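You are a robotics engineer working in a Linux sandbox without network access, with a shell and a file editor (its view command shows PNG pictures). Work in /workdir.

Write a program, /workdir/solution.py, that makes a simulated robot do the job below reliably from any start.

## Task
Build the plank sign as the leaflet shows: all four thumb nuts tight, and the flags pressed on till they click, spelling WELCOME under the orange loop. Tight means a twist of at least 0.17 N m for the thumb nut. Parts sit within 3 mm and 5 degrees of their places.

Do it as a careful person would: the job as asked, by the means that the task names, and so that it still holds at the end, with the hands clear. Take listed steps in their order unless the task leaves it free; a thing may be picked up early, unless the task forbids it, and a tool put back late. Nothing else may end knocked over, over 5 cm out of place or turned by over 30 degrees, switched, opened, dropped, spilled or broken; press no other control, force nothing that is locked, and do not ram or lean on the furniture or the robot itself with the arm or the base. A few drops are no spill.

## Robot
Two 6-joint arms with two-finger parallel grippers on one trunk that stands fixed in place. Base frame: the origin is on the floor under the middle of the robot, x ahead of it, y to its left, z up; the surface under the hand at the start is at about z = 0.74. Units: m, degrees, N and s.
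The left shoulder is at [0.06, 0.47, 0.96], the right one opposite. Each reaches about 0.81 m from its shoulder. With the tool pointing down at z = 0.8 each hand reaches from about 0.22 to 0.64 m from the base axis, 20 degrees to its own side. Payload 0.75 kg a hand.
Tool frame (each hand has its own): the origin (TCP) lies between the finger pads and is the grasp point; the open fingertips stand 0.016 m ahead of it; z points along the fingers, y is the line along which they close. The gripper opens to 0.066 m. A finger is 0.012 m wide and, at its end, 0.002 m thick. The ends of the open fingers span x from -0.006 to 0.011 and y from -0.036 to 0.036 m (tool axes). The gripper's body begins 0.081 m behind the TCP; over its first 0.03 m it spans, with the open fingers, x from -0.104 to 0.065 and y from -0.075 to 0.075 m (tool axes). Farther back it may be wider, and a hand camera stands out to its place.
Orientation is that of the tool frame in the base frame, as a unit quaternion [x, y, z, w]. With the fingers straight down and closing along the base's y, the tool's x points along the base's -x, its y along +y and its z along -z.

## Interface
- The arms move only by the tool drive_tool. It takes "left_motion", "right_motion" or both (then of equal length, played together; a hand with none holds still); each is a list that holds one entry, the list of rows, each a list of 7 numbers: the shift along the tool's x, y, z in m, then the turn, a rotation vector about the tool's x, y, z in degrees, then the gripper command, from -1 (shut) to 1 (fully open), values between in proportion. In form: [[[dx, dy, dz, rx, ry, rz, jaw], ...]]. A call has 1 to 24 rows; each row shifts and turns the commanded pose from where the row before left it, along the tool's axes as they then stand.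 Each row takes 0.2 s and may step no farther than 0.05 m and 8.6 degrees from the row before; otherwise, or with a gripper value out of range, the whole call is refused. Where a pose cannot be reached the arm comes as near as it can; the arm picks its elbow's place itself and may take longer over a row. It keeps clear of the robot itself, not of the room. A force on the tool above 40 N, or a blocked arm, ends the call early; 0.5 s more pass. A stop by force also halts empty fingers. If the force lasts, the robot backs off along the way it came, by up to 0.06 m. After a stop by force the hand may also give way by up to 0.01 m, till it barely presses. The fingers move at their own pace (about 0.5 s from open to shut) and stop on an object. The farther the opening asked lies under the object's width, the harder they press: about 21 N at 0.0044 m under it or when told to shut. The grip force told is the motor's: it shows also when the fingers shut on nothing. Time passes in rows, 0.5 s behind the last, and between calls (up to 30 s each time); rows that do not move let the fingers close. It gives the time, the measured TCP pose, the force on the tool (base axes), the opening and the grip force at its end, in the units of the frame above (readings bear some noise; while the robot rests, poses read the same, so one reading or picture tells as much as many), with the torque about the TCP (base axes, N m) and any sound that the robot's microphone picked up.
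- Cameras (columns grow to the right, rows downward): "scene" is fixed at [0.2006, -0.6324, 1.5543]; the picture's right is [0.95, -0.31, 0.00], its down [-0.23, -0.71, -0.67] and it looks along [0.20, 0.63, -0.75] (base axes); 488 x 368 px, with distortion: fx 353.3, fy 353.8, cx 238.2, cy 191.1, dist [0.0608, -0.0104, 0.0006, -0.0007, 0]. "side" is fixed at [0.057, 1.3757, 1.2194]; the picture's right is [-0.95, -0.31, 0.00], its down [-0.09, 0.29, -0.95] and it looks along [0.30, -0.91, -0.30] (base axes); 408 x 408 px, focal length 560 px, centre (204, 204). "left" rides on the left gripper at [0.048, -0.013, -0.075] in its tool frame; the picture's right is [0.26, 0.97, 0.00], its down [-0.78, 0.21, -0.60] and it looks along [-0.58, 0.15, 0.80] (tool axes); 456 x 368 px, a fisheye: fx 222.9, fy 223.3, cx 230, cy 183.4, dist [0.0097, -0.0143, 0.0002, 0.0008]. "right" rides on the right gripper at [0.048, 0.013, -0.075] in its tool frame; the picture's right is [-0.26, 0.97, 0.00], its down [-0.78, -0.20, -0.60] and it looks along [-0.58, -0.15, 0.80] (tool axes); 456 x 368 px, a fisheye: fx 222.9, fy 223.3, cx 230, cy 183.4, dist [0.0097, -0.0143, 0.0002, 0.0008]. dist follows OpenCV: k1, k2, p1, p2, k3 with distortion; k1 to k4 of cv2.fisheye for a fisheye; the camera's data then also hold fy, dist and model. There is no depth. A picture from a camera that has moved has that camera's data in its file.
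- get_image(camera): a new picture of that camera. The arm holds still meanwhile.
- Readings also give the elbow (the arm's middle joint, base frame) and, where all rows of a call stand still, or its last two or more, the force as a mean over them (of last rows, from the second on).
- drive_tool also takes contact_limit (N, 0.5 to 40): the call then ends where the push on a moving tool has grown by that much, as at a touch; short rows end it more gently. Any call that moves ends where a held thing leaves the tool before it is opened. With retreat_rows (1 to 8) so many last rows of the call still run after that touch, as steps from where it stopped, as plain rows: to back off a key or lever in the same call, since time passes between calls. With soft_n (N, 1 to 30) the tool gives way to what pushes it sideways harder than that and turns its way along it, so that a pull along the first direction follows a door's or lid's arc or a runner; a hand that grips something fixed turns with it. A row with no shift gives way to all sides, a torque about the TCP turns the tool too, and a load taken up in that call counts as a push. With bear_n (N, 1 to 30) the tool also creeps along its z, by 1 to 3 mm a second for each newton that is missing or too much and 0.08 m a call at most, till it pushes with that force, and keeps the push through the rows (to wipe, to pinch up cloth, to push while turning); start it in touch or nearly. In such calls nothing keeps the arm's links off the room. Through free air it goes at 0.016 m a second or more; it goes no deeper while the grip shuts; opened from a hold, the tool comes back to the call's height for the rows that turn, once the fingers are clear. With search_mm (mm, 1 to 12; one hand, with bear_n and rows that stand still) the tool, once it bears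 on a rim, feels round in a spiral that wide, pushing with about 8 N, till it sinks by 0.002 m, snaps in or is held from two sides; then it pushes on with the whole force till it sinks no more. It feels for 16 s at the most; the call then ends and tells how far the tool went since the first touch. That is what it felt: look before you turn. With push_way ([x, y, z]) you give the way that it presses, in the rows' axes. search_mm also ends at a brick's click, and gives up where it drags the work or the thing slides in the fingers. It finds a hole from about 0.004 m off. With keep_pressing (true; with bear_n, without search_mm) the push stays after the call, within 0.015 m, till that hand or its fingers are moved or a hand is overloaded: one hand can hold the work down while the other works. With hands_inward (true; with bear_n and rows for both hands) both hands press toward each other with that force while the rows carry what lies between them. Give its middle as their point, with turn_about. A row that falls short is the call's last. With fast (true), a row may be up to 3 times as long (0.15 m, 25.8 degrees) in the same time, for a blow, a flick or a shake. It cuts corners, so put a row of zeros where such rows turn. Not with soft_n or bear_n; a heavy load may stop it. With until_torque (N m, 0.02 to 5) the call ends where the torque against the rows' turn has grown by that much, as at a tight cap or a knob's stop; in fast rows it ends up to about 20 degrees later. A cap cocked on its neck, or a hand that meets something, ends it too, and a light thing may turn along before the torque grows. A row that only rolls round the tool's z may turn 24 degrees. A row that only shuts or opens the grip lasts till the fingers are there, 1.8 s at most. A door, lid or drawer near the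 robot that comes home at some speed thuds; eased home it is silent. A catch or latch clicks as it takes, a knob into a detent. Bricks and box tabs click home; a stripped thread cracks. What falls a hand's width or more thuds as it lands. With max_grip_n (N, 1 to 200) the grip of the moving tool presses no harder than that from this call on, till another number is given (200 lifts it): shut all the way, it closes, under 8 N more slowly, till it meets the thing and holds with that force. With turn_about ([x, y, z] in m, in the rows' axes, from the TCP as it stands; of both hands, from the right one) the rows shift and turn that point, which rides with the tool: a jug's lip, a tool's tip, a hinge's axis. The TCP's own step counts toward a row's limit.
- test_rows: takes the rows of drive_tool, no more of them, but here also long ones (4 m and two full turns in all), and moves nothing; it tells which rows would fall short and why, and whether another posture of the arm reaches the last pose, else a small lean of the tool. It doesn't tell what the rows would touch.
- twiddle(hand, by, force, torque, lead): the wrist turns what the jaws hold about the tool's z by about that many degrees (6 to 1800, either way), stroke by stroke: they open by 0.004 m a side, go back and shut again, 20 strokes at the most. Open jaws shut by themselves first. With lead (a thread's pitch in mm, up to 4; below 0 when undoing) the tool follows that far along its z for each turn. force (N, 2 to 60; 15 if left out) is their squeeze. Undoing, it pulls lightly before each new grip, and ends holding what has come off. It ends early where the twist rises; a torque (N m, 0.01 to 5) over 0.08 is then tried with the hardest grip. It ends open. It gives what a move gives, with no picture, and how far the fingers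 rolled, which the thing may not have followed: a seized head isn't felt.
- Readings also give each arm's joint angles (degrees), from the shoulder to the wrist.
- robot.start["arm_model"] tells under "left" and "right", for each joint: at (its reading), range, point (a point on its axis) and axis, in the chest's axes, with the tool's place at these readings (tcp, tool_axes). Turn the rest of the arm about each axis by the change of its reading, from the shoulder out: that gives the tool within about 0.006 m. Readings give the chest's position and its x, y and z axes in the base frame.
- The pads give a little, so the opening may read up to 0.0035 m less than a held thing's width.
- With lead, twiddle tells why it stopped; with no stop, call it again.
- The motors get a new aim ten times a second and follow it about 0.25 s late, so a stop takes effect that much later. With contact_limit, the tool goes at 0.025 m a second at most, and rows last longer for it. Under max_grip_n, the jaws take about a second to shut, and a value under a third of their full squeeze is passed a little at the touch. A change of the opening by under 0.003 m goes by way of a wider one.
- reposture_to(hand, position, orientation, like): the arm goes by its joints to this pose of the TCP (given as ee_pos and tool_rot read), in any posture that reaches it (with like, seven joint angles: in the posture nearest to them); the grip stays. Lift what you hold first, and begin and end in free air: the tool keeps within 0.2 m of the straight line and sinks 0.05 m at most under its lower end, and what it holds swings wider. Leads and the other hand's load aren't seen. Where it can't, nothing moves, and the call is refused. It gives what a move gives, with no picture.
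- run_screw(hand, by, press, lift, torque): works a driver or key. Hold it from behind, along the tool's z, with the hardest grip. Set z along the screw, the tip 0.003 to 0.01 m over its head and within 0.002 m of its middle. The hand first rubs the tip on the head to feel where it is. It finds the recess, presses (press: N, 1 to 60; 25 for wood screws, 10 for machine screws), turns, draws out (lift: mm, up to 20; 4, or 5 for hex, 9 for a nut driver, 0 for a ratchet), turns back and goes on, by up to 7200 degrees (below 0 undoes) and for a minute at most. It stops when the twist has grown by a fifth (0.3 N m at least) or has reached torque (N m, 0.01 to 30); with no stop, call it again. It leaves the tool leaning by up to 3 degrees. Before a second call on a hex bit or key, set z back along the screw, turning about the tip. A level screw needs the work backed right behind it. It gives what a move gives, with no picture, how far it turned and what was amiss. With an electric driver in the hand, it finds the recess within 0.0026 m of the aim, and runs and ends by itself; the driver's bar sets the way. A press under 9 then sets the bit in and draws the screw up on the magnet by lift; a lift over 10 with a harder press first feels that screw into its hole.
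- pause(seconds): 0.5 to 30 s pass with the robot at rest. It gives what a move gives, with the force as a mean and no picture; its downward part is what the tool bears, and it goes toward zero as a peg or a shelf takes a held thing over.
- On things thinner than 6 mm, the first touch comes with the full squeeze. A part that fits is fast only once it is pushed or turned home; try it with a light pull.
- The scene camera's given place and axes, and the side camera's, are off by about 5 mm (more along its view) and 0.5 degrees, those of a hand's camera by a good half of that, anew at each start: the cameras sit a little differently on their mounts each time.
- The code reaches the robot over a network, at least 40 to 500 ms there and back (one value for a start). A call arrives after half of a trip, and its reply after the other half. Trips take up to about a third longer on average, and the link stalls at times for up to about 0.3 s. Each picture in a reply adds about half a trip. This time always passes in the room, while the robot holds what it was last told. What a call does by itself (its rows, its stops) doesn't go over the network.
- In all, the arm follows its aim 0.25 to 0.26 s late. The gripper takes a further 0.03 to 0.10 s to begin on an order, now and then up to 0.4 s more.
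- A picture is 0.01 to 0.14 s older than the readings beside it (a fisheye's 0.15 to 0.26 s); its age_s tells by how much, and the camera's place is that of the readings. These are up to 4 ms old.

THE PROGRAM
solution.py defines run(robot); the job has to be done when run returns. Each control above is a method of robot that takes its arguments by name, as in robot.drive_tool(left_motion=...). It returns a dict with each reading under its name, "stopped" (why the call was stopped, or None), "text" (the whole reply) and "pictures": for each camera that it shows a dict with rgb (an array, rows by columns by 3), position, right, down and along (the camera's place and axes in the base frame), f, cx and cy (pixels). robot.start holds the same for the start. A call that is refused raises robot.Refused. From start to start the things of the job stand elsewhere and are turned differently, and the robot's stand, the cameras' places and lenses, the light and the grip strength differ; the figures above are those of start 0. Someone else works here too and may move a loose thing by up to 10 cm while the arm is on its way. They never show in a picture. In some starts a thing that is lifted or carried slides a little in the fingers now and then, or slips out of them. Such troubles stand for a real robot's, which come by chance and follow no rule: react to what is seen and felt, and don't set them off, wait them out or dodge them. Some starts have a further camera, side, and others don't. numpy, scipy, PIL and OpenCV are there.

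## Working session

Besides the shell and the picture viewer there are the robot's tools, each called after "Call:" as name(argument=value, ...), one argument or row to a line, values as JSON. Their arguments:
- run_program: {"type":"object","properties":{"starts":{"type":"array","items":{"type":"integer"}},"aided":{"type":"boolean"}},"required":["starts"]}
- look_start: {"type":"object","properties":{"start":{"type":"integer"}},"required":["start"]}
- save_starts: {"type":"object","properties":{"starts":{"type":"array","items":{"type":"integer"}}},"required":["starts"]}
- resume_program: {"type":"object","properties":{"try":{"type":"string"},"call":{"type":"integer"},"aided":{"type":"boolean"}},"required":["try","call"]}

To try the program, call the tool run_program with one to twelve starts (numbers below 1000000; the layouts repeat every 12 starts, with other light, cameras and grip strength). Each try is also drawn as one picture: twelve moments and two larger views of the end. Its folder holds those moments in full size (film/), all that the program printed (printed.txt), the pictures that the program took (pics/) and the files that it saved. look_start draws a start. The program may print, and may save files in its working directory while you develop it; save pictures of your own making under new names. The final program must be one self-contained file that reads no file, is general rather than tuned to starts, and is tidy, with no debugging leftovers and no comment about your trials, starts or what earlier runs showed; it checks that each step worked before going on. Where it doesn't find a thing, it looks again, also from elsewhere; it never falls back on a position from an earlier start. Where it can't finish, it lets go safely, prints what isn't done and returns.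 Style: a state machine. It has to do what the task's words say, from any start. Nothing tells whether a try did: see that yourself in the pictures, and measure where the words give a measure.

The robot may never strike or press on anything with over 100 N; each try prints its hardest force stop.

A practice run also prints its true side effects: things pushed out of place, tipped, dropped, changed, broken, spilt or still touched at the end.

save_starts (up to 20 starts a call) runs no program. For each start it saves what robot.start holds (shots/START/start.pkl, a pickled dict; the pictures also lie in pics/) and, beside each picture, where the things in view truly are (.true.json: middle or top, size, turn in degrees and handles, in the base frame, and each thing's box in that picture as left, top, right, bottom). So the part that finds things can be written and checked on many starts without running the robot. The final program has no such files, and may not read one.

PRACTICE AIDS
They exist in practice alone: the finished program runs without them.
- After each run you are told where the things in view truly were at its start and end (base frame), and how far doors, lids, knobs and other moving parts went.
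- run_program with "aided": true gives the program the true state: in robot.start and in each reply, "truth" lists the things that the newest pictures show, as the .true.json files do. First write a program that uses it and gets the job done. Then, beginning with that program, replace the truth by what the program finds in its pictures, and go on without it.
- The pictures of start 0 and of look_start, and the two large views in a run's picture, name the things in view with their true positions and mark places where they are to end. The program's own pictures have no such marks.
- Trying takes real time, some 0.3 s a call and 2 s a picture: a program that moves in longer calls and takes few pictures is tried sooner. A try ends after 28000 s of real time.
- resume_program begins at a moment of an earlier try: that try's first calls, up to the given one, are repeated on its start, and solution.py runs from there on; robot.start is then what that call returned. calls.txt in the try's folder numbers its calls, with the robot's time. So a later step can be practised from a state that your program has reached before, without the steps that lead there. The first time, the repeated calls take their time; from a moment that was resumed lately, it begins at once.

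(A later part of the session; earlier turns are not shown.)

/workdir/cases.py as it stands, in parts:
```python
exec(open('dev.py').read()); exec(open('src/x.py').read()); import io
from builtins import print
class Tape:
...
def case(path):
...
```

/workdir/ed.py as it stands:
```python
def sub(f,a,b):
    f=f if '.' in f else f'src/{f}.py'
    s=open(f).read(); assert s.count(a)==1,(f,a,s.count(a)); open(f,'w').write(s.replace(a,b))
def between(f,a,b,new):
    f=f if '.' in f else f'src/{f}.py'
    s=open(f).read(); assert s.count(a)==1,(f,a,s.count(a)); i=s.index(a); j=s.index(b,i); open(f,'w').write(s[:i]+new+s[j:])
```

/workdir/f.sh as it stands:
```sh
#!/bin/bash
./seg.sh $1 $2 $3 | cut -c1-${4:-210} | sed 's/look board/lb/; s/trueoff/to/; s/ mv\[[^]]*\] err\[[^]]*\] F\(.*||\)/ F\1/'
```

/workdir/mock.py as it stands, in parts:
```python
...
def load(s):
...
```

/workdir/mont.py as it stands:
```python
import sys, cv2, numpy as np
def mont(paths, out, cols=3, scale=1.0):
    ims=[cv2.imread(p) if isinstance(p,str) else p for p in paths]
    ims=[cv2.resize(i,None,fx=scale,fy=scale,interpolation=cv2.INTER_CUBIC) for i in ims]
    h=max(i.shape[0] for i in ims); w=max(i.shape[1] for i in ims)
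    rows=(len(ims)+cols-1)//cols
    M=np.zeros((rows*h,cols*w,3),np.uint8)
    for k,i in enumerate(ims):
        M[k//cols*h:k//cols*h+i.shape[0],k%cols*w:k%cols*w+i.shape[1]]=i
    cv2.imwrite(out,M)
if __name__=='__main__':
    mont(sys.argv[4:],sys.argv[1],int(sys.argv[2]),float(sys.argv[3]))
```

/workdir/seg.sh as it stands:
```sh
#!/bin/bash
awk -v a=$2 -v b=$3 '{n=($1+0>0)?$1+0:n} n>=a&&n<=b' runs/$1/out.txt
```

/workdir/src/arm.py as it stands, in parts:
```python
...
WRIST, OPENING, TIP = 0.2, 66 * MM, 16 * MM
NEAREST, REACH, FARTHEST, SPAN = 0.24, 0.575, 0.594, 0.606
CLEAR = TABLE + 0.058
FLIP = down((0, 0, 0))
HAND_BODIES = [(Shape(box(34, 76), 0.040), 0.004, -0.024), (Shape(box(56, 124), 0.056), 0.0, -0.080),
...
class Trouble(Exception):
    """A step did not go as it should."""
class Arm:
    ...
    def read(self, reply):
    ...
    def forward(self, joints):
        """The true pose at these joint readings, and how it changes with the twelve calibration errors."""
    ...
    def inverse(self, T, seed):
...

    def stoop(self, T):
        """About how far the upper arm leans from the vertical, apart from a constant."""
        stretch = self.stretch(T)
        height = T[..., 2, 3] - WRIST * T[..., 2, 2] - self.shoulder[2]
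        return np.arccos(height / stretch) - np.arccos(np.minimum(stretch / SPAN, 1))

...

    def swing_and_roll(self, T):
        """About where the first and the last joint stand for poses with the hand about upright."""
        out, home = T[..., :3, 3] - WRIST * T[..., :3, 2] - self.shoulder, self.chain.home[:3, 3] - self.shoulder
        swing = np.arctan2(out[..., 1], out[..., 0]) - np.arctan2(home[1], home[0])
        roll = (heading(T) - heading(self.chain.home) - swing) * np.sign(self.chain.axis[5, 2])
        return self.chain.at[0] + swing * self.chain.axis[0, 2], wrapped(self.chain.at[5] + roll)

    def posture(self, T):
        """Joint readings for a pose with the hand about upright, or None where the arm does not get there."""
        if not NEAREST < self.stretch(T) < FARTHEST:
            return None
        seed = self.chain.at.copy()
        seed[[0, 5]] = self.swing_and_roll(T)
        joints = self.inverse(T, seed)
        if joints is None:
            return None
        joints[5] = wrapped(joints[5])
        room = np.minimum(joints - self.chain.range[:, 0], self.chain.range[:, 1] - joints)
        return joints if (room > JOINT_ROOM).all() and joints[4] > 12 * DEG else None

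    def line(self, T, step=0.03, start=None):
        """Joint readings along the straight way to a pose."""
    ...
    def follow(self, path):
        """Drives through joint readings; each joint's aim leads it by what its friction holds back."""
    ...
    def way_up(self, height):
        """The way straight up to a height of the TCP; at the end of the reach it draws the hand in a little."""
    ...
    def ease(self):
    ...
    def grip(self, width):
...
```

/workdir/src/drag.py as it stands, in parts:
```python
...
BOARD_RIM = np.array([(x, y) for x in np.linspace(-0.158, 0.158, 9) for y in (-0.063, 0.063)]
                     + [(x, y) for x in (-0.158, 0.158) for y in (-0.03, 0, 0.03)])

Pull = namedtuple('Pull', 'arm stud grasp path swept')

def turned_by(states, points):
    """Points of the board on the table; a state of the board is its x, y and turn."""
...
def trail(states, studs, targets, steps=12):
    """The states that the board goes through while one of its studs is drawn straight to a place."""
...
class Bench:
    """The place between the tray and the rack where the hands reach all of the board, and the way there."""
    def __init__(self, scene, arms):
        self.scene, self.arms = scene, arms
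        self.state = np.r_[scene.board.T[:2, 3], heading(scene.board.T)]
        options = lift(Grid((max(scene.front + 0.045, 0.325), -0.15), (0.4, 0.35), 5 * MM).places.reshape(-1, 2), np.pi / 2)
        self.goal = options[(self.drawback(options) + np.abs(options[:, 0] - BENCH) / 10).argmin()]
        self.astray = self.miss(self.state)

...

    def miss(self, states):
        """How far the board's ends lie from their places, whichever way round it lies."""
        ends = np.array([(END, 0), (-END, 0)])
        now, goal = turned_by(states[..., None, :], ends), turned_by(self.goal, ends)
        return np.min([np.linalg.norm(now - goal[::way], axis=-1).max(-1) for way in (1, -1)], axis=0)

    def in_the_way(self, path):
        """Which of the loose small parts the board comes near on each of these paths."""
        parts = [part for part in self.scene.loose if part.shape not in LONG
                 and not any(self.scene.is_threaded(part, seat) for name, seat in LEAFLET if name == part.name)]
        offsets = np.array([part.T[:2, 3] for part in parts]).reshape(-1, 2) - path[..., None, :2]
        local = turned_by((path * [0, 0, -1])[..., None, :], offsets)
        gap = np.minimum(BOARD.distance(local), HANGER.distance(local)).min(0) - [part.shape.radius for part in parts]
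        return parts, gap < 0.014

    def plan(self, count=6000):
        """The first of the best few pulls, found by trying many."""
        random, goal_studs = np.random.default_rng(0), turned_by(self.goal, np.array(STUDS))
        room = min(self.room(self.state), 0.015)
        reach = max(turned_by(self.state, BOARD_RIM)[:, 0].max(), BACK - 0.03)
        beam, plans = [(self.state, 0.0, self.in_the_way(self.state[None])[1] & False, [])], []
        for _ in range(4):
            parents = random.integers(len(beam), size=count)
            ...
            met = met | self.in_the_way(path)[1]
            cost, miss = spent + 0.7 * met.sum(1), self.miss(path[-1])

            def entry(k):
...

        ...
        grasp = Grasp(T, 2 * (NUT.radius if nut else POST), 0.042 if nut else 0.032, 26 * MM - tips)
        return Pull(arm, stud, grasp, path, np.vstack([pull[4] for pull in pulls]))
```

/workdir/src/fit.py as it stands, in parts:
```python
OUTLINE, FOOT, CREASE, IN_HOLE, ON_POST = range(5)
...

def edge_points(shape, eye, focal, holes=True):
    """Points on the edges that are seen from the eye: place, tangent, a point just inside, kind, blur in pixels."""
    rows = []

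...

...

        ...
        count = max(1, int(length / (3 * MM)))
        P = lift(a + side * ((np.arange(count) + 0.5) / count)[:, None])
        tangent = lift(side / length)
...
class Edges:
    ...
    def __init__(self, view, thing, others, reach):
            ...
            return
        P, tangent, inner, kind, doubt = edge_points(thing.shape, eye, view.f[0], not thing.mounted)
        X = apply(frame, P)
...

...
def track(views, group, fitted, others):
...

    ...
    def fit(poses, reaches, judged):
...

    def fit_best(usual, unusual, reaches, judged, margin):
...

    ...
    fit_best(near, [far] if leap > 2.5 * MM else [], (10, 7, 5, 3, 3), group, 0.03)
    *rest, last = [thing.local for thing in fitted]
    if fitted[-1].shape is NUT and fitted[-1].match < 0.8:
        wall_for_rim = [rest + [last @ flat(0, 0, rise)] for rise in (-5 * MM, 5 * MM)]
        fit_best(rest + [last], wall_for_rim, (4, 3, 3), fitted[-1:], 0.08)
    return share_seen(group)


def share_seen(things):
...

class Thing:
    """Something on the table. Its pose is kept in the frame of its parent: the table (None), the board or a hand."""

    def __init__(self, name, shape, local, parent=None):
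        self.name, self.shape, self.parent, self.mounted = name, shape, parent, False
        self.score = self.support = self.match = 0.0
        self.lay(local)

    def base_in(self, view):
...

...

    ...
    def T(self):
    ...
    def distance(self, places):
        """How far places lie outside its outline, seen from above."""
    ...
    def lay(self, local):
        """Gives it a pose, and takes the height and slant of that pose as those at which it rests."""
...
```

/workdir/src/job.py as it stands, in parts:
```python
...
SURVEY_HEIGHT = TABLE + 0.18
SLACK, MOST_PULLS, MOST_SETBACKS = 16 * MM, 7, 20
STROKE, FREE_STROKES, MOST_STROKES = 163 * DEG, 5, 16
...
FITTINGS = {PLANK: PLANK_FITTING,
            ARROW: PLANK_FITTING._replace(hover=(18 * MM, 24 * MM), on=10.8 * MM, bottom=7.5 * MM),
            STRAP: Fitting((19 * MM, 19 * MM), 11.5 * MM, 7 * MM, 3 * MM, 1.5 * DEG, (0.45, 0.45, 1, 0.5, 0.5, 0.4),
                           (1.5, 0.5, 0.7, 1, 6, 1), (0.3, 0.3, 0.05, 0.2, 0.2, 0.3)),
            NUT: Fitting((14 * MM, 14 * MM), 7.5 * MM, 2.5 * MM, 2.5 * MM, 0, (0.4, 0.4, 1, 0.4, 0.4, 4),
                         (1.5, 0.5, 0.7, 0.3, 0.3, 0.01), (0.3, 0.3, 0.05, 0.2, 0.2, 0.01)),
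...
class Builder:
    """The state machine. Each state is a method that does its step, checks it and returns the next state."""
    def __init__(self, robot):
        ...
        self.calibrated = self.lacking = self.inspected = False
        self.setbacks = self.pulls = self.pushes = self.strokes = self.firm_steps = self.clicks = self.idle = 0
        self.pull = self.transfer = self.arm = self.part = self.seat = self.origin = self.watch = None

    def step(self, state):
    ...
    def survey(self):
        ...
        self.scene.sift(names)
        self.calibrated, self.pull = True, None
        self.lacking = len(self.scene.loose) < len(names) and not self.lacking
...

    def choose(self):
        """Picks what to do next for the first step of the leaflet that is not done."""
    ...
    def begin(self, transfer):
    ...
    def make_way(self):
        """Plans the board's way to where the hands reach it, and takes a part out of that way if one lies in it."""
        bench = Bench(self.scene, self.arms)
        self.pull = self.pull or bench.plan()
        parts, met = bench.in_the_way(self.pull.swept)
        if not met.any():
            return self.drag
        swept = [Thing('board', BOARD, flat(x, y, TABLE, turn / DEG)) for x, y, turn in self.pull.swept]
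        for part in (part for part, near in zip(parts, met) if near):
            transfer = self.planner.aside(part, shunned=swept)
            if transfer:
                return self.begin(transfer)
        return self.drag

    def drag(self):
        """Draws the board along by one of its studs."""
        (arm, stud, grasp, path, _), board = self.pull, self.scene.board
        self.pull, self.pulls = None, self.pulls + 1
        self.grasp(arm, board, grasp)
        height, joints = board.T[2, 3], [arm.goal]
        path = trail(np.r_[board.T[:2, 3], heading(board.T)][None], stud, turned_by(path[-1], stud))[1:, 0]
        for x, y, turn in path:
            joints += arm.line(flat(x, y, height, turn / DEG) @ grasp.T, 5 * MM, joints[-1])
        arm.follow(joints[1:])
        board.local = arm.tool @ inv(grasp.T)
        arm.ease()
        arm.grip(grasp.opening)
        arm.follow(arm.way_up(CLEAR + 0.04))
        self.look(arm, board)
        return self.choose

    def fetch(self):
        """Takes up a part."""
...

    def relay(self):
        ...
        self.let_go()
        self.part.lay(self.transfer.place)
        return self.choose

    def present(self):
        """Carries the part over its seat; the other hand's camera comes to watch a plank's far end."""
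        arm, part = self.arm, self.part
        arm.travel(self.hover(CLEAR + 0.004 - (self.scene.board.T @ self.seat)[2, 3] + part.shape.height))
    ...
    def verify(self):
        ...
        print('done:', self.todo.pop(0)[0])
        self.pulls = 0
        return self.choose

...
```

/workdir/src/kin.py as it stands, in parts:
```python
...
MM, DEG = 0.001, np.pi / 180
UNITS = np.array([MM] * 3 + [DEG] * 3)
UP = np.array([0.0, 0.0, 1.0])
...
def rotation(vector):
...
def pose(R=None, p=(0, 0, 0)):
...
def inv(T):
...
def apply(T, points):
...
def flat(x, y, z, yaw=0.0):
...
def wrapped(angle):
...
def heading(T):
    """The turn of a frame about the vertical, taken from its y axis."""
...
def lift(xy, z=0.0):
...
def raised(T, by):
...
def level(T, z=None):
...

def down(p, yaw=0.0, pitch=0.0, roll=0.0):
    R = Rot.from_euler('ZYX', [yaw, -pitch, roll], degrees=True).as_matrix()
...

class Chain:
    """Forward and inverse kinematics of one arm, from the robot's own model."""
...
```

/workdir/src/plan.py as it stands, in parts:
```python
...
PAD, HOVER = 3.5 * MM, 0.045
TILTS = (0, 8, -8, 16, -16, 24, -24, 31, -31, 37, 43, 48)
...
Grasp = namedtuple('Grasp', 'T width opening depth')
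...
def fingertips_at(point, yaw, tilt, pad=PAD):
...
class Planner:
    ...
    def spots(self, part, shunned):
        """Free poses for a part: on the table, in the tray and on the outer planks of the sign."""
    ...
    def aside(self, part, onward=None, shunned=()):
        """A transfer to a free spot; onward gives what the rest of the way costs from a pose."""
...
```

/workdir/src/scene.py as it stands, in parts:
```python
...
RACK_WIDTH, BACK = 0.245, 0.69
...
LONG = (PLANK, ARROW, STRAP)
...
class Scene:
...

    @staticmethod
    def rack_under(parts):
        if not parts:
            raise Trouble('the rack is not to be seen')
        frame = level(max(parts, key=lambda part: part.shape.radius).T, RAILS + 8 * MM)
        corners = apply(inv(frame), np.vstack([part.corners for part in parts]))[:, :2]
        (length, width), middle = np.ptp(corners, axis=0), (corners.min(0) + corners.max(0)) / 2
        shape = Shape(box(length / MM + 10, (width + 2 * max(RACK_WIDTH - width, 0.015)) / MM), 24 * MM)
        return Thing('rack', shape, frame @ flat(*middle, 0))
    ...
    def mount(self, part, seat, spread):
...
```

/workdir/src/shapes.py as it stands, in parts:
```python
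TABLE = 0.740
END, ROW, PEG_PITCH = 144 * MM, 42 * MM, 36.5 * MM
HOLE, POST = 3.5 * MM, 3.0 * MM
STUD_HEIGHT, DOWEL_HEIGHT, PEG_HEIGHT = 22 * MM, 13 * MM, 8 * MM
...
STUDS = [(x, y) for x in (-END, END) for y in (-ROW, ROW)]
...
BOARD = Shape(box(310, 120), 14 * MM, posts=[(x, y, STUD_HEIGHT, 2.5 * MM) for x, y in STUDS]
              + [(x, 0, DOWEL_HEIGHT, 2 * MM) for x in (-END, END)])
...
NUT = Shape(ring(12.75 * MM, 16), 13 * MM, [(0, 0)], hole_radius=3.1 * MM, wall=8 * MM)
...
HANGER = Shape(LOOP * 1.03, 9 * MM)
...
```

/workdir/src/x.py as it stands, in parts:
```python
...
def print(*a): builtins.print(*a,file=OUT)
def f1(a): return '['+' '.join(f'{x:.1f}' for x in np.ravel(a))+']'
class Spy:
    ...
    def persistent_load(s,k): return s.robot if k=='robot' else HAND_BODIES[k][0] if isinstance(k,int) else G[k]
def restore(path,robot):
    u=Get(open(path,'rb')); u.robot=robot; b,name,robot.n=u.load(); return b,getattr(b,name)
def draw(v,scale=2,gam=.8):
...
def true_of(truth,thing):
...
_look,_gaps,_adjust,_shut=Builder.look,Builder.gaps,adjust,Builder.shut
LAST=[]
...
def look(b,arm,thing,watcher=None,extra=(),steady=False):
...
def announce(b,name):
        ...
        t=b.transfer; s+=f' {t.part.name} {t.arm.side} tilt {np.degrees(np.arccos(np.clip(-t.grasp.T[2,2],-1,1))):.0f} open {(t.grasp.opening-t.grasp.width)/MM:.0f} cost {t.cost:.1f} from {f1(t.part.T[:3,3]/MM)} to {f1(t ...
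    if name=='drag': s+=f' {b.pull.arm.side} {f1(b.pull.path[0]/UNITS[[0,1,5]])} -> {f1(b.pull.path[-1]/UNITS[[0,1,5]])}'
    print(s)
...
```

```bash
cd /workdir; cp -r src old/src_035; cat > e1.py <<'E'
from ed import *
sub('fit','def edge_points(shape, eye, focal, holes=True):','def edge_points(shape, eye, focal, holes, rim):')
sub('fit','P = lift(a + side * ((np.arange(count) + 0.5) / count)[:, None])','P = lift(a + side * ((np.arange(count) + 0.5) / count)[:, None], rim)')
sub('fit','edge_points(thing.shape, eye, view.f[0], not thing.mounted)','edge_points(thing.shape, eye, view.f[0], not thing.mounted, -COLLAR * thing.upturned)')
sub('fit',"""class Thing:
    \"\"\"Something on the table. Its pose is kept in the frame of its parent: the table (None), the board or a hand.\"\"\"

    def __init__(self, name, shape, local, parent=None):
        self.name, self.shape, self.parent, self.mounted = name, shape, parent, False
""","""class Thing:
    \"\"\"Something on the table. Its pose is kept in the frame of its parent: the table (None), the board or a hand.\"\"\"

    mounted = upturned = False

    def __init__(self, name, shape, local, parent=None):
        self.name, self.shape, self.parent = name, shape, parent
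""")
sub('shapes','HOLE, POST = 3.5 * MM, 3.0 * MM','HOLE, POST, COLLAR = 3.5 * MM, 3.0 * MM, 5 * MM')
E
python3 e1.py; cat > w38.py <<'E'
exec(open('cases.py').read())
import re
rows=[]
for d in sorted(glob.glob('runs/03[35]_*'))[int(sys.argv[1])::2]:
    for l in open(d+'/out.txt'):
        m=re.match(r'\s+(\d+) look nut',l)
        if not m: continue
        p=f'{d}/k{int(m[1]):04d}.pkl'; res=[]
        for up in (False,True):
            b,arm,thing,watcher,extra,*more=case(p); thing.upturned=up; z0=(level(thing.local,0)@thing.rest)[2,3]
            try: _look(b,arm,thing,watcher,extra,*more)
            except Trouble: pass
            g=[g for g in LAST[0].groups if g.thing is thing]
            h=g[0].hit[g[0].kind==IN_HOLE].mean() if g else 0
            res+=[thing.match,h,(thing.T[2,3]-z0)/MM]
        r=true_of(b.robot.truth,thing); e=apply(inv(thing.T),LAST[0].T[:3,3])
        rows.append((p[5:],r[2] if r else -1,*res,np.degrees(np.arctan2(np.hypot(*e[:2]),e[2])),np.linalg.norm(e)/MM))
pickle.dump(rows,open(f'/tmp/flip{sys.argv[1]}.pkl','wb'))
E
python3 w38.py 0 & python3 w38.py 1; wait; cat > /tmp/s.py <<'E'
import pickle,numpy as np
rows=sum((pickle.load(open(f'/tmp/flip{k}.pkl','rb')) for k in (0,1)),[])
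up=[r for r in rows if 0<=r[1]<20]; print(len(up),np.percentile([r[5]-r[2] for r in up],[0,5,25,50,75,95,100]).round(2))
f=lambda r:print('%s tilt %d  m %.2f h %.2f z %.1f | m %.2f h %.2f z %.1f  ang %.0f d %.0f'%r)
for r in sorted(up,key=lambda r:r[2]-r[5])[:14]: f(r)
print()
for r in rows:
    if r[1]>20: f(r)
E
python3 /tmp/s.py
```

```text
356 [-0.46 -0.38 -0.32 -0.27 -0.2  -0.1   0.49]
033_start36/k1297.pkl tilt 0  m 0.51 h 1.00 z 1.4 | m 1.00 h 1.00 z 0.0  ang 9 d 139
033_start36/k1161.pkl tilt 0  m 0.54 h 1.00 z 1.7 | m 0.88 h 0.83 z -0.6  ang 29 d 132
035_start51/k0480.pkl tilt 0  m 0.30 h 0.42 z -0.0 | m 0.49 h 0.42 z 0.0  ang 22 d 136
035_start48/k0060.pkl tilt 0  m 0.32 h 0.67 z 0.0 | m 0.43 h 0.50 z 0.4  ang 27 d 132
033_start35/k0893.pkl tilt 0  m 1.00 h 1.00 z -2.4 | m 0.97 h 0.92 z 1.9  ang 10 d 136
035_start52/k0922.pkl tilt 0  m 0.94 h 0.83 z -1.7 | m 0.91 h 0.75 z 2.2  ang 22 d 136
035_start45/k0816.pkl tilt 0  m 1.00 h 1.00 z -5.5 | m 0.96 h 1.00 z 0.2  ang 14 d 133
033_start42/k1065.pkl tilt 0  m 1.00 h 1.00 z -2.3 | m 0.94 h 0.83 z 2.6  ang 16 d 141
033_start37/k0767.pkl tilt 0  m 0.91 h 0.75 z -2.5 | m 0.85 h 0.58 z 1.3  ang 22 d 137
033_start38/k1162.pkl tilt 0  m 0.97 h 0.92 z -1.8 | m 0.91 h 0.75 z 2.4  ang 23 d 129
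033_start41/k0904.pkl tilt 0  m 0.97 h 0.92 z -0.5 | m 0.88 h 0.92 z 2.4  ang 22 d 133
035_start45/k0819.pkl tilt 0  m 0.91 h 0.75 z -4.0 | m 0.83 h 0.50 z -0.5  ang 19 d 100
035_start45/k0640.pkl tilt 0  m 1.00 h 1.00 z -1.7 | m 0.91 h 0.75 z 2.4  ang 21 d 131
035_start54/k0739.pkl tilt 0  m 0.94 h 0.83 z -2.4 | m 0.85 h 0.58 z 1.7  ang 22 d 134

033_start38/k1381.pkl tilt 180  m 0.41 h 0.50 z -1.6 | m 0.41 h 0.50 z 0.7  ang 22 d 129
033_start38/k1517.pkl tilt 180  m 0.74 h 0.33 z -5.2 | m 1.00 h 1.00 z -1.2  ang 24 d 131
033_start38/k1520.pkl tilt 180  m 0.71 h 0.33 z -5.4 | m 1.00 h 1.00 z -0.7  ang 29 d 98
033_start38/k1611.pkl tilt 180  m 0.72 h 0.25 z -5.1 | m 1.00 h 1.00 z -1.3  ang 22 d 132
033_start38/k1613.pkl tilt 180  m 0.69 h 0.25 z -5.3 | m 1.00 h 1.00 z -0.7  ang 27 d 100
033_start38/k1679.pkl tilt 180  m 0.73 h 0.25 z -5.2 | m 1.00 h 1.00 z -1.1  ang 21 d 132
033_start38/k1682.pkl tilt 180  m 0.69 h 0.25 z -5.2 | m 1.00 h 1.00 z -0.9  ang 27 d 100
033_start38/k1766.pkl tilt 180  m 0.73 h 0.25 z -5.3 | m 1.00 h 1.00 z -1.0  ang 22 d 133
033_start38/k1768.pkl tilt 180  m 0.77 h 1.00 z -5.1 | m 1.00 h 1.00 z -0.4  ang 28 d 100
033_start38/k1770.pkl tilt 180  m 0.69 h 0.25 z -5.2 | m 1.00 h 1.00 z -0.9  ang 27 d 99
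035_start54/k0794.pkl tilt 180  m 0.76 h 0.33 z -4.7 | m 1.00 h 1.00 z -0.5  ang 22 d 135
035_start54/k0796.pkl tilt 180  m 0.66 h 0.17 z -5.3 | m 1.00 h 1.00 z -0.6  ang 28 d 103
035_start54/k0842.pkl tilt 180  m 0.91 h 0.75 z -5.0 | m 1.00 h 1.00 z -0.6  ang 21 d 136
035_start54/k0844.pkl tilt 180  m 0.73 h 0.33 z -5.2 | m 1.00 h 1.00 z -0.5  ang 28 d 104
035_start54/k0953.pkl tilt 180  m 0.76 h 0.33 z -5.9 | m 1.00 h 1.00 z -1.1  ang 22 d 136
035_start54/k0956.pkl tilt 180  m 0.73 h 0.33 z -5.0 | m 1.00 h 1.00 z -0.3  ang 28 d 102
035_start54/k1040.pkl tilt 180  m 0.82 h 0.50 z -5.4 | m 1.00 h 1.00 z -1.0  ang 22 d 135
035_start54/k1042.pkl tilt 180  m 0.79 h 0.50 z -5.3 | m 1.00 h 1.00 z -0.7  ang 28 d 103
035_start54/k1588.pkl tilt 180  m 0.76 h 0.33 z -4.7 | m 1.00 h 1.00 z -0.0  ang 21 d 135
035_start54/k1590.pkl tilt 180  m 0.73 h 0.33 z -6.0 | m 1.00 h 1.00 z -1.8  ang 28 d 105
035_start54/k1638.pkl tilt 180  m 0.82 h 0.50 z -4.3 | m 0.96 h 1.00 z 0.7  ang 22 d 134
035_start54/k1642.pkl tilt 180  m 0.64 h 0.17 z -5.2 | m 1.00 h 1.00 z -1.3  ang 28 d 104
035_start54/k1688.pkl tilt 180  m 0.71 h 0.67 z -3.3 | m 0.84 h 0.92 z -0.3  ang 21 d 136
035_start54/k1690.pkl tilt 180  m 0.77 h 0.83 z 0.1 | m 1.00 h 1.00 z -1.2  ang 28 d 106
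035_start53/k1094.pkl tilt 180  m 0.76 h 0.33 z -2.4 | m 1.00 h 1.00 z 1.6  ang 22 d 142
035_start53/k1096.pkl tilt 180  m 0.73 h 0.33 z -3.6 | m 1.00 h 1.00 z 1.0  ang 27 d 110
035_start53/k1150.pkl tilt 180  m 0.79 h 0.42 z -3.2 | m 1.00 h 1.00 z 1.3  ang 21 d 139
035_start53/k1153.pkl tilt 180  m 0.73 h 0.33 z -3.5 | m 1.00 h 1.00 z 0.9  ang 28 d 109
035_start53/k1801.pkl tilt 180  m 0.91 h 0.75 z -4.5 | m 1.00 h 1.00 z 0.2  ang 22 d 138
035_start53/k1804.pkl tilt 180  m 0.69 h 1.00 z -0.0 | m 1.00 h 1.00 z 0.7  ang 28 d 108
035_start53/k2256.pkl tilt 180  m 0.69 h 0.17 z -1.0 | m 0.91 h 0.75 z 3.0  ang 23 d 140
035_start53/k2258.pkl tilt 180  m 0.66 h 0.17 z -0.7 | m 0.86 h 0.67 z 3.9  ang 29 d 110
035_start53/k2305.pkl tilt 180  m 0.81 h 0.58 z -3.4 | m 0.87 h 0.75 z -0.0  ang 22 d 141
035_start53/k2307.pkl tilt 180  m 0.73 h 0.33 z -4.5 | m 0.93 h 0.83 z -0.0  ang 29 d 111
035_start53/k2356.pkl tilt 180  m 0.70 h 0.17 z -4.3 | m 0.88 h 0.67 z -0.5  ang 23 d 142
035_start53/k2359.pkl tilt 180  m 0.69 h 0.75 z -4.0 | m 0.90 h 0.75 z 0.3  ang 28 d 109
035_start53/k2361.pkl tilt 180  m 0.65 h 0.75 z -4.5 | m 0.90 h 0.75 z 0.3  ang 27 d 107
035_start53/k2408.pkl tilt 180  m 0.83 h 1.00 z -3.4 | m 1.00 h 1.00 z 0.0  ang 21 d 140
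035_start53/k2410.pkl tilt 180  m 0.66 h 0.17 z -4.6 | m 0.90 h 0.75 z -0.1  ang 28 d 110
```

```bash
cd /workdir; ./f.sh 033_start36 1158 1166 170 | cut -c1-170; ./f.sh 033_start36 1294 1302 170 | cut -c1-170; python3 /tmp/crop.py runs/033_start36/k1161.pkl runs/033_start36/k1297.pkl runs/033_start38/k1381.pkl
```

```text
  1161 look nut m0.54/17 mv[0.1 -0.5 1.6 -0.0] err[-40.0 -0.2 -9.7 0.0] F[-6.9 2.7 1.2]
fetch: the nut is not where it was
1161 t=2332 RECOVER
1165 t=2342 SURVEY
survey: not all parts are to be seen
    bo m0.74 pu m0.98 bl m0.87 gr m0.97 st m0.95 st m0.99 nu m1.00 nu m1.00 nu m0.93 L m0.99 C m0.99 O m0.98 E m1.00 W m0.96 M m0.90 E m0.63 cpu 33
1294 t=2612 CHOOSE
1294 t=2612 FETCH nut left tilt 24 open 16 cost 13.3 from [319.1 288.2 768.6] to [404.5 -16.8 753.0] relay
  1297 look nut m0.53/21 mv[-1.1 1.1 2.3 -0.0] err[-41.0 0.3 -8.6 0.0] F[-7.8 4.7 1.6]
fetch: the nut is not where it was
1297 t=2648 RECOVER
```

View /tmp/crop.png

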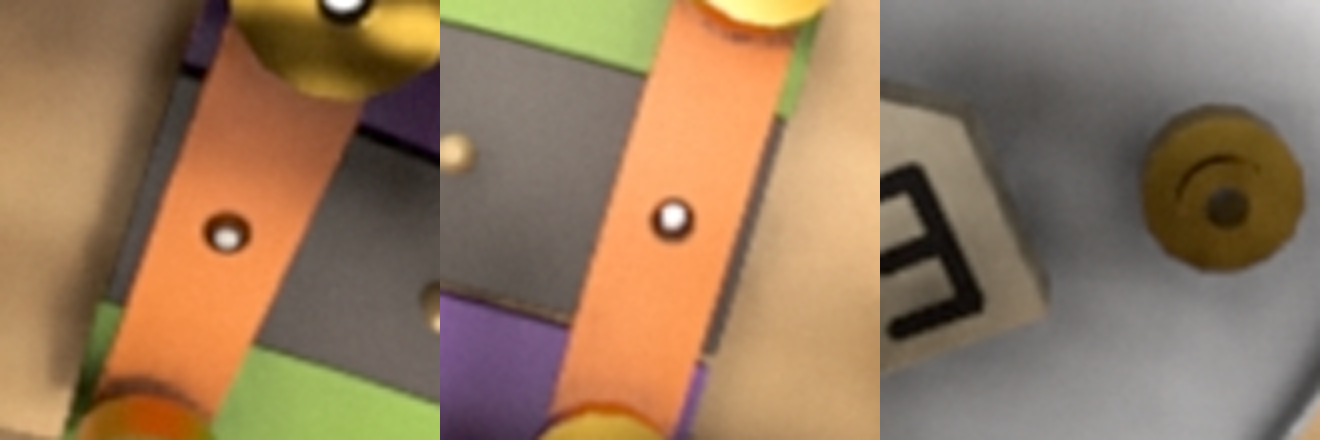

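```bash
cd /workdir; cat > e1.py <<'E'
from ed import *
between('fit',"    *rest, last = [thing.local for thing in fitted]\n","    return share_seen(group)","""    nut = fitted[-1]
    if nut.shape is NUT and nut.match < 0.8:
        *rest, last = [thing.local for thing in fitted]
        wall_for_rim = [rest + [last @ flat(0, 0, rise)] for rise in (-5 * MM, 5 * MM)]
        fit_best(rest + [last], wall_for_rim, (4, 3, 3), [nut], 0.08)
    if nut.shape is NUT and nut.parent is None and nut.match < 0.88:
        before, poses = share_seen([nut]), [nut.local]
        nut.upturned = not nut.upturned
        if fit([level(nut.local, nut.expected[2, 3])], (7, 5, 3, 3), [nut])[0] < before + 0.1:
            nut.upturned = not nut.upturned
            fit(poses, (3, 3), [nut])
""")
between('arm',"    def stoop(self, T):","    def swing_and_roll","""    def slopes(self, T):
        \"\"\"About how far the upper arm and the forearm lean from the vertical, the first apart from a constant.\"\"\"
        stretch = self.stretch(T)
        height = T[..., 2, 3] - WRIST * T[..., 2, 2] - self.shoulder[2]
        middle, half = np.arccos(height / stretch), np.arccos(np.minimum(stretch / SPAN, 1))
        return middle - half, middle + half

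    def strain(self, T, farthest):
        \"\"\"What speaks against each of these poses: it grows toward the limits of the joints, and is infinite beyond.\"\"\"
        stretch, roll, (stoop, droop) = self.stretch(T), np.abs(self.swing_and_roll(T)[1]), self.slopes(T)
        spare = self.chain.range[1, 1] - self.chain.at[1] - stoop + self.slopes(self.chain.home)[0]
        out = (T[..., :3, 3] - WRIST * T[..., :3, 2] - self.shoulder)[..., :2]
        ahead = (T[..., :2, 2] * out).sum(-1) / np.linalg.norm(out, axis=-1)
        bend = ahead * np.cos(droop) - T[..., 2, 2] * np.sin(droop)
        cost = (np.maximum(stretch - 0.55, 0) / 0.02) ** 2 + np.maximum(3 - spare / (2 * DEG), 0) ** 2 + 0.3 * (roll / np.pi) ** 2
        reached = (stretch > NEAREST + 0.01) & (stretch < farthest) & (spare > 0.8 * DEG) & (roll < 168 * DEG)
        return np.where(reached & (bend > np.sin(LEAST_BEND)), cost, np.inf), bend

""")
sub('arm',"CLEAR = TABLE + 0.058\n","CLEAR, LEAST_BEND = TABLE + 0.058, 12 * DEG\n")
E
python3 e1.py; cat > w39.py <<'E'
exec(open('cases.py').read())
b,_=restore('runs/035_start47/c0056_drag.pkl',Spy(Tape([])))
rng=np.random.default_rng(0); R=[]
for arm in b.arms:
  print(arm.chain.point)
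  for _ in range(1500):
    T=down((rng.uniform(.22,.7),rng.uniform(-.1,.6)*arm.outward,rng.uniform(.76,.82)),rng.uniform(-180,180),rng.choice(TILTS))
    c,bend=arm.strain(T,FARTHEST)
    if not NEAREST+.01<arm.stretch(T)<FARTHEST: continue
    seed=arm.chain.at.copy(); seed[[0,5]]=arm.swing_and_roll(T); j=arm.inverse(T,seed)
    if j is None: continue
    R.append((np.degrees(np.arcsin(bend)),np.degrees(np.arcsin(np.sin(j[4])*np.cos(j[3]))),j[4]/DEG,j[3]/DEG,np.isfinite(c),arm.posture(T) is not None,arm.stretch(T),wrapped(j[5])/DEG,j[1]/DEG))
R=np.array(R); d=R[:,0]-R[:,1]
for lo in np.arange(.25,.6,.05):
    k=(R[:,6]>lo)&(R[:,6]<lo+.05); print(lo.round(2),np.percentile(d[k],[0,50,100]))
print('strain ok, IK not',((R[:,4]>0)&(R[:,5]==0)).sum(),'reverse',((R[:,4]==0)&(R[:,5]>0)).sum(),len(R))
print(R[(R[:,4]>0)&(R[:,5]==0)][:25])
E
python3 w39.py
```

```text
[[0.1 0.5 0.9]
 [0.1 0.5 1. ]
 [0.1 0.3 1.2]
 [0.2 0.2 1.2]
 [0.3 0.1 1.3]
 [0.3 0.1 1.1]]
[[ 0.1 -0.5  0.9]
 [ 0.1 -0.5  1. ]
 [ 0.1 -0.4  1.3]
 [ 0.3 -0.3  1.2]
 [ 0.4 -0.2  1.2]
 [ 0.4 -0.2  1.1]]
0.25 [-2.2  3.1  4.3]
0.3 [-1.9  2.9  4. ]
0.35 [-1.6  2.8  3.9]
0.4 [-2.5  2.7  3.8]
0.45 [-3.5  2.6  3.8]
0.5 [-3.5  2.4  3.7]
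0.55 [-3.6  2.   4.4]
strain ok, IK not 19 reverse 116 1869
[[  70.8   67.2   71.4   13.4    1.     0.     0.3 -175.4   28.1]
 [  72.5   68.9   71.5   10.3    1.     0.     0.4 -173.8   24.4]
 [  15.    11.4   11.8  -13.6    1.     0.     0.4   21.    31.5]
 [  31.3   28.4   51.3   52.4    1.     0.     0.3 -172.    30.5]
 [  14.3   10.2   11.1   22.4    1.     0.     0.3  -39.5   12. ]
 [  82.2   79.9   85.7    9.2    1.     0.     0.5 -172.7   46.7]
 [  73.    69.6   70.3    5.1    1.     0.     0.5 -172.2   37. ]
 [  13.6   10.5   10.9  -14.5    1.     0.     0.5   18.3   45.6]
 [  14.    10.1   10.5   14.6    1.     0.     0.3  -21.4   13.9]
 [  65.9   62.    65.    12.9    1.     0.     0.3 -172.8   15.9]
 [  14.8   10.9   11.5   17.8    1.     0.     0.4  -26.7   22.4]
 [  67.2   63.6   64.6    7.6    1.     0.     0.4 -172.5   21.8]
 [  68.8   67.3   68.6   -7.8    1.     0.     0.4  172.4   31.2]
 [  14.    11.9   11.9    3.     1.     0.     0.5    2.    56.2]
 [  80.4   79.7   80.4   -3.7    1.     0.     0.5  172.5   43.8]
 [  65.3   61.5   64.6   13.4    1.     0.     0.3 -171.1   28.4]
 [  68.6   64.7   69.1   14.5    1.     0.     0.3 -171.2   32.5]
 [  79.3   81.7   88.    -8.1    1.     0.     0.5  172.4   48.2]
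 [  55.2   52.6   52.7   -3.8    1.     0.     0.3  174.    17.3]]
```

```bash
cd /workdir; cat > e1.py <<'E'
from ed import *
sub('arm',"CLEAR, LEAST_BEND = TABLE + 0.058, 12 * DEG\n","CLEAR = TABLE + 0.058\n")
sub('arm',"(roll < 168 * DEG)","(roll < 166 * DEG)")
sub('arm',"(bend > np.sin(LEAST_BEND)), cost, np.inf), bend","(bend > np.sin(17 * DEG)), cost, np.inf)")
sub('arm',"joints[4] > 12 * DEG","joints[4] > 9 * DEG")
between('drag',"    def plan(self, count=6000):","XXXX" if 0 else "        return Pull(arm, stud, grasp, path, np.vstack([pull[4] for pull in pulls]))",'''    def plan(self, count=5000):
        """The few pulls that bring the board there best, found by trying many."""
        random, goal_studs = np.random.default_rng(), turned_by(self.goal, np.array(STUDS))
        room = min(self.room(self.state), 0.015)
        reach = max(turned_by(self.state, BOARD_RIM)[:, 0].max(), BACK - 0.03)
        beam, plans = [(self.state, 0.0, self.in_the_way(self.state[None])[1] & False, [])], []
        while len(plans) < 6 and beam and not any(cost < len(plans) + 2 for cost, _ in plans):
            parents = random.integers(len(beam), size=count)
            states, spent, met = (np.array([entry[k] for entry in beam])[parents] for k in range(3))
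            studs, hands = np.array(STUDS)[random.integers(4, size=count)], random.integers(2, size=count)
            tilts = random.choice([0, 0, 0, 12, 24, 34], count)
            scatter = random.choice([0.003, 0.015, 0.04, 0.08], (count, 1)) * random.normal(size=(count, 2))
            aims = np.where(random.random((count, 1)) < 0.7, goal_studs[random.integers(4, size=count)], turned_by(states, studs))
            path = trail(states, studs, aims + scatter)
            turn, held = path[..., 2] - states[:, 2], turned_by(path, studs)
            out = held[0] - np.array([arm.shoulder[:2] for arm in self.arms])[hands]
            lean = np.arctan2(out[:, 1], out[:, 0]) + turn
            tools = down(lift(held, TABLE + 0.024), lean / DEG, tilts) @ pose(None, (-PAD, 0, -TIP))
            strain = np.choose(hands, [np.maximum(arm.strain(tools, REACH), arm.strain(raised(tools, HOVER), REACH + 0.01))
                                       for arm in self.arms])
            depth = turned_by(path[..., None, :], BOARD.outline)[..., 0]
            excess = [room - self.room(path), depth.max(2) - reach, self.scene.front - 0.03 - depth.min(2),
                      self.goal[0] - 0.015 - path[..., 0], 0.1 * (np.abs(turn) - 100 * DEG)]
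            spent = spent + 1 + 3 * np.linalg.norm(held[-1] - held[0], axis=1) + (tilts / 25) ** 2 + strain.max(0)
            spent += sum(np.maximum(each, 0).max(0) for each in excess) / (2 * MM)
            met = met | self.in_the_way(path)[1]
            cost, miss = spent + 0.7 * met.sum(1), self.miss(path[-1])

            def entry(k):
                pull = Pull(self.arms[hands[k]], studs[k], lean[0, k] - states[k, 2], tilts[k], path[:, k])
                return path[-1, k], spent[k], met[k], beam[parents[k]][3] + [pull]

            final = cost + np.maximum(miss - 6 * MM, 0) / (4 * MM)
            plans.append((final.min(), entry(final.argmin())[3]))
            ranked = np.argsort(cost + miss / 0.03)[:np.isfinite(cost).sum()]
            unlike = np.sort(np.unique((path[-1, ranked] / (0.012, 0.012, 4 * DEG)).round(), return_index=True, axis=0)[1])
            beam = [entry(k) for k in ranked[unlike[:150]]]
        cost, pulls = min(plans, key=lambda plan: plan[0])
        if not np.isfinite(cost):
            raise Trouble('no hand reaches the board')
        return pulls

    def grasp(self, pull):
        """The grasp on a pull's stud, or on the nut that sits on it."""
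        covered = [part for part in self.scene.mounted if part.distance(apply(self.scene.board.T, lift(pull.stud))) < 0]
        nut = any(part.shape is NUT for part in covered)
        tips = max([9 * MM] + [part.local[2, 3] + 3 * MM for part in covered if part.shape in LONG])
        T = fingertips_at(lift(pull.stud, tips), pull.yaw / DEG, pull.tilt)
        return Grasp(T, 2 * (NUT.radius if nut else POST), 0.042 if nut else 0.032, 26 * MM - tips)
''')
sub('drag',"        return Pull(arm, stud, grasp, path, np.vstack([pull[4] for pull in pulls]))\n","")
sub('drag',"'arm stud grasp path swept'","'arm stud yaw tilt path'")
between('kin',"def down(p, yaw","class Chain",'''def down(p, yaw=0.0, pitch=0.0):
    """The pose, or the poses, of a tool that points down, turned about the vertical and pitched forward."""
    yaw, pitch = np.broadcast_arrays(np.radians(yaw), np.radians(pitch))
    ahead, left = (np.stack([np.cos(turn), np.sin(turn), 0 * turn], -1) for turn in (yaw, yaw + np.pi / 2))
    along = ahead * np.sin(pitch)[..., None] - UP * np.cos(pitch)[..., None]
    T = np.zeros(yaw.shape + (4, 4))
    T[..., :3, :], T[..., 3, 3] = np.stack(np.broadcast_arrays(np.cross(left, along), left, along, p), -1), 1
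    return T


''')
# job
sub('job',"SLACK, MOST_PULLS, MOST_SETBACKS = 16 * MM, 7, 20","SLACK, MOST_PULLS, MOST_RELAYS, MOST_SETBACKS = 16 * MM, 12, 12, 20")
sub('job',"self.setbacks = self.pulls = self.pushes","self.setbacks = self.pulls = self.relays = self.pushes")
sub('job',"self.pull = self.transfer = self.arm","self.way = self.transfer = self.arm")
sub('job',"self.calibrated, self.pull = True, None","self.calibrated, self.way = True, None")
between('job',"        bench = Bench(self.scene, self.arms)\n        self.pull =","    def fetch(self):",'''        bench = Bench(self.scene, self.arms)
        if not self.way or bench.apart(bench.state, self.way[0].path[0]) > SLACK:
            self.way = bench.plan()
        path = np.vstack([pull.path for pull in self.way])
        swept = [Thing('board', shape, flat(x, y, TABLE, turn / DEG)) for x, y, turn in path for shape in (BOARD, HANGER)]
        for part, met in zip(*bench.in_the_way(path)):
            transfer = met and self.planner.aside(part, shunned=swept)
            if transfer:
                return self.begin(transfer)
        return self.drag

    def drag(self):
        """Draws the board along by one of its studs."""
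        pull, board = self.way.pop(0), self.scene.board
        arm, grasp = pull.arm, Bench(self.scene, self.arms).grasp(pull)
        self.pulls += 1
        self.grasp(arm, board, grasp)
        height, joints = board.T[2, 3], [arm.goal]
        path = trail(np.r_[board.T[:2, 3], heading(board.T)][None], pull.stud, turned_by(pull.path[-1], pull.stud))
        for x, y, turn in path[1:, 0]:
            joints += arm.line(flat(x, y, height, turn / DEG) @ grasp.T, 5 * MM, joints[-1])
        arm.follow(joints[1:])
        board.local = arm.tool @ inv(grasp.T)
        arm.ease()
        arm.grip(grasp.opening)
        arm.follow(arm.way_up(CLEAR + 0.04))
        self.look(arm, board)
        return self.choose

''')
between('drag',"    def miss(self, states):","    def in_the_way",'''    @staticmethod
    def apart(states, other):
        """How far the board's ends lie from where they do in another state, whichever way round it lies."""
        ends = np.array([(END, 0), (-END, 0)])
        now, then = turned_by(states[..., None, :], ends), turned_by(other, ends)
        return np.min([np.linalg.norm(now - then[::way], axis=-1).max(-1) for way in (1, -1)], axis=0)

''')
sub('drag',"self.astray = self.miss(self.state)","self.astray = self.apart(self.state, self.goal)")
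sub('drag',"self.miss(path[-1])","self.apart(path[-1], self.goal)")
sub('job',"        self.pulls = 0\n        return self.choose","        self.pulls, self.relays, self.way = 0, 0, None\n        return self.choose")
sub('job',"""        self.part.lay(self.transfer.place)
        return self.choose
""","""        self.part.lay(self.transfer.place)
        self.relays += 1
        if self.relays % MOST_RELAYS == 0:
            raise Trouble(f'there is no headway with the {self.todo[0][0]}')
        return self.choose
""")
sub('src/x.py',"""    if name=='drag': s+=f' {b.pull.arm.side} {f1(b.pull.path[0]/UNITS[[0,1,5]])} -> {f1(b.pull.path[-1]/UNITS[[0,1,5]])}'""","""    if name=='drag': p=b.way[0]; s+=f' {p.arm.side} tilt {p.tilt} of {len(b.way)} {f1(p.path[0]/UNITS[[0,1,5]])} -> {f1(p.path[-1]/UNITS[[0,1,5]])}'""")
sub('src/x.py',"b,name,robot.n=u.load(); return","b,name,robot.n=u.load(); b.__dict__.setdefault('way',None); b.__dict__.setdefault('relays',0); return")
sub('src/x.py',"def restore(path,robot):\n","def restore(path,robot):\n")
E
python3 e1.py; grep -n "down(" src/*.py | grep -v "def \|hold_down\|set_down\|bear_down\|run_down"; cat > mock.py <<'E'
exec(open('cases.py').read())
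class Fake(Builder):
    def say(s,x): s.out.append(x)
    def make_way(s):
        w=s.way; t=time.time(); r=Builder.make_way(s)
        if s.way is not w: s.say(f'plan{len(s.way)}:{time.time()-t:.0f}s')
        return r
    def drag(s):
        p=s.way.pop(0); arm=p.arm; b=s.scene.board; s.pulls+=1; g=Bench(s.scene,s.arms).grasp(p)
        path=trail(np.r_[b.T[:2,3],heading(b.T)][None],p.stud,turned_by(p.path[-1],p.stud))[:,0]; s.paths.append(path)
        ok=all(arm.posture(flat(x,y,.754,t/DEG)@g.T) is not None for x,y,t in path) and arm.posture(raised(b.T,HOVER)@g.T) is not None
        x,y,t=path[-1]+rng.normal(size=3)*[.003,.003,.02]; b.lay(flat(x,y,.754,t/DEG))
        s.say(f'pull{arm.side[0]}{tilt(g):.0f}{"" if ok else "BAD"}(r{Bench(s.scene,s.arms).room(path).min()/MM:.0f}>{x/MM:.0f},{y/MM:.0f},{t/DEG:.0f})'); return s.choose
    def fetch(s):
        t=s.transfer; p=s.part; s.n+=1
        if s.n>60: s.say('LOOP'); return None
        g=t.grasp; flags=('' if g.opening-g.width>.0155 else 'n' if g.depth>.0041 else 's')
        if t.cost>9 or flags or not t.mounts or FULL: s.say(f'{p.name[:2]}{"=" if t.mounts else ">"}{s.arm.side[0]}{tilt(g):.0f}{flags}:{t.cost:.0f}')
        if t.mounts: s.scene.mount(p,s.seat,FITTINGS[p.shape].on_seat); s.todo.pop(0); s.pulls,s.relays,s.way=0,0,None
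        else: p.lay(t.place); s.spots.append(Thing(p.name,p.shape,t.place))
        return s.choose if len(s.todo)>LEFT else None
    def inspect(s): return None
    def recover(s): s.say('FAIL'); return None
def tilt(g): return np.degrees(np.arccos(np.clip(-g.T[2,2],-1,1)))
rng=np.random.default_rng(); LEFT=int(os.environ.get('LEFT',0)); FULL=os.environ.get('FULL')
def picture(b,first):
    im=np.full((330,620,3),255,np.uint8); px=lambda p:(np.stack([330-p[...,1]*450,(0.85-p[...,0])*450],-1)).round().astype(np.int32)
    for t,c in [(t,(0,0,0)) for t in first+[b.scene.tray,b.scene.rack]]+[(Thing('',BOARD,flat(x,y,0,a/DEG)),(230,200,160)) for p in b.paths for x,y,a in p[3::3]]+[(b.scene.board,(200,0,0))]+[(t,(0,0,255)) for t in b.spots]:
        cv2.polylines(im,[px(apply(t.T,lift(t.shape.outline)))],True,c,1)
    return im
def load(s):
    b,_=restore(sorted(glob.glob(f'runs/03[135]_start{s}/c*_choose.pkl'))[0],Spy(Tape([]))); b.__class__=Fake; b.out=[]; b.paths=[]; b.spots=[]; b.n=0; return b
if __name__=='__main__':
  for s in sys.argv[1:]:
    b=load(s); first=[Thing(t.name,t.shape,t.T) for t in b.scene.things]; t0=time.time(); st=b.choose
    while st: st=b.step(st)
    print(s,f'{time.time()-t0:.0f}s',b.n,' '.join(b.out),flush=True); cv2.imwrite(f'v/p{s}.png',picture(b,first))
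E
export OMP_NUM_THREADS=1 OPENBLAS_NUM_THREADS=1; LEFT=15 python3 mock.py 44 45 46 47 48 49 > /tmp/m1 2>&1 & LEFT=15 python3 mock.py 50 51 52 53 54 55 >/tmp/m2 2>&1; wait; cat /tmp/m1 /tmp/m2
```

```text
src/arm.py:11:FLIP = down((0, 0, 0))
src/arm.py:230:        home = down((0.3, 0.45 * self.outward, 0.98))
src/drag.py:81:            tools = down(lift(held, TABLE + 0.024), lean / DEG, tilts) @ pose(None, (-PAD, 0, -TIP))
src/job.py:138:            return down(spot, 0, 0, -15 * holder.outward) @ pose(None, (-PAD, 0, -TIP))
src/job.py:213:                T = down((x + x_shift, y + y_shift, SURVEY_HEIGHT), yaw, pitch)
src/job.py:338:            watcher.travel(down(lift(spot[:2], TABLE + 0.11)))
src/plan.py:21:    return down(point, yaw, tilt) @ pose(None, (-pad, 0, -TIP))
44 12s 2 plan4:11s O>r0:4 pulll0(r76>439,27,-167) pullr0(r51>484,6,-149) pulll24(r14>306,15,-84) pulll0(r21>324,17,-93)
45 15s 3 plan3:8s E>r16:5 nu>r0:4 pulll0(r21>440,111,-73) pullr24(r19>376,89,-96) pulll0(r19>362,89,-90)
46 26s 5 plan2:8s M>r0:4 O>r8:5 nu>r0:4 nu>l0:4 pullr0(r23>384,18,-109) pulll0(r26>341,30,-90)
47 13s 2 plan4:13s C>r0:4 pulll12(r48>419,39,4) pulll0(r46>393,37,7) pullr0(r25>460,-20,42) pulll12(r-12>325,-27,91)
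48 17s 3 plan3:10s W>l16:6 nu>r8:4 pulll0(r28>420,151,-77) pulll0(r23>381,165,-68) pulll12(r19>319,128,-91)
49 20s 3 plan2:10s M>r0:4 nu>r8:5 pullr0(r11>373,-26,-113) pulll12(r19>319,-8,-88)
50 19s 3 plan6:11s O>r0:4 nu>r0:4 pulll0(r54>386,47,-5) pulll0(r51>389,51,-7) pulll0(r42>424,60,-6) pulll0(r34>417,62,-6) pullr0(r18>465,-31,36) pulll24(r-11>324,-3,92)
51 22s 4 plan3:9s M>r8:5 nu>r0:4 nu>l24:6 pullr24(r18>426,87,-116) pulll0(r15>381,92,-95) pulll0(r24>367,84,-90)
52 16s 3 plan2:9s C>r0:4 nu>r8:5 pulll24(r16>418,69,-63) pullr0(r13>358,55,-91)
53 3s 1 plan2:3s pulll24(r26>476,41,51) pulll24(r10>357,47,90)
54 24s 4 plan2:11s nu>r0:4 nu>r0:4 nu>r24:6 pullr24(r22>417,90,-113) pulll0(r14>359,92,-90)
55 36s 6 plan6:12s L>r16:5 C>r16:5 W>l31:8 E>r0:4 nu>r0:4 pulll12(r26>435,107,-138) pulll0(r29>378,100,-115) pulll0(r18>348,91,-103) pullr0(r18>374,90,-94) pulll0(r23>362,100,-88)
```

```bash
cd /workdir; cat > e1.py <<'E'
from ed import *
sub('job',"return down(spot, 0, 0, -15 * holder.outward) @ pose(None, (-PAD, 0, -TIP))","return pose(rotation([-15 * DEG * holder.outward, 0, 0]), spot) @ fingertips_at((0, 0, 0), 0, 0)")
sub('drag',"tools = down(lift(held, TABLE + 0.024), lean / DEG, tilts) @ pose(None, (-PAD, 0, -TIP))","tools = fingertips_at(lift(held, TABLE + 0.024), lean / DEG, tilts)")
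E
python3 e1.py; python3 mont.py /tmp/m.png 2 1 v/p47.png v/p50.png v/p55.png v/p44.png
```

```text
(no output)
```

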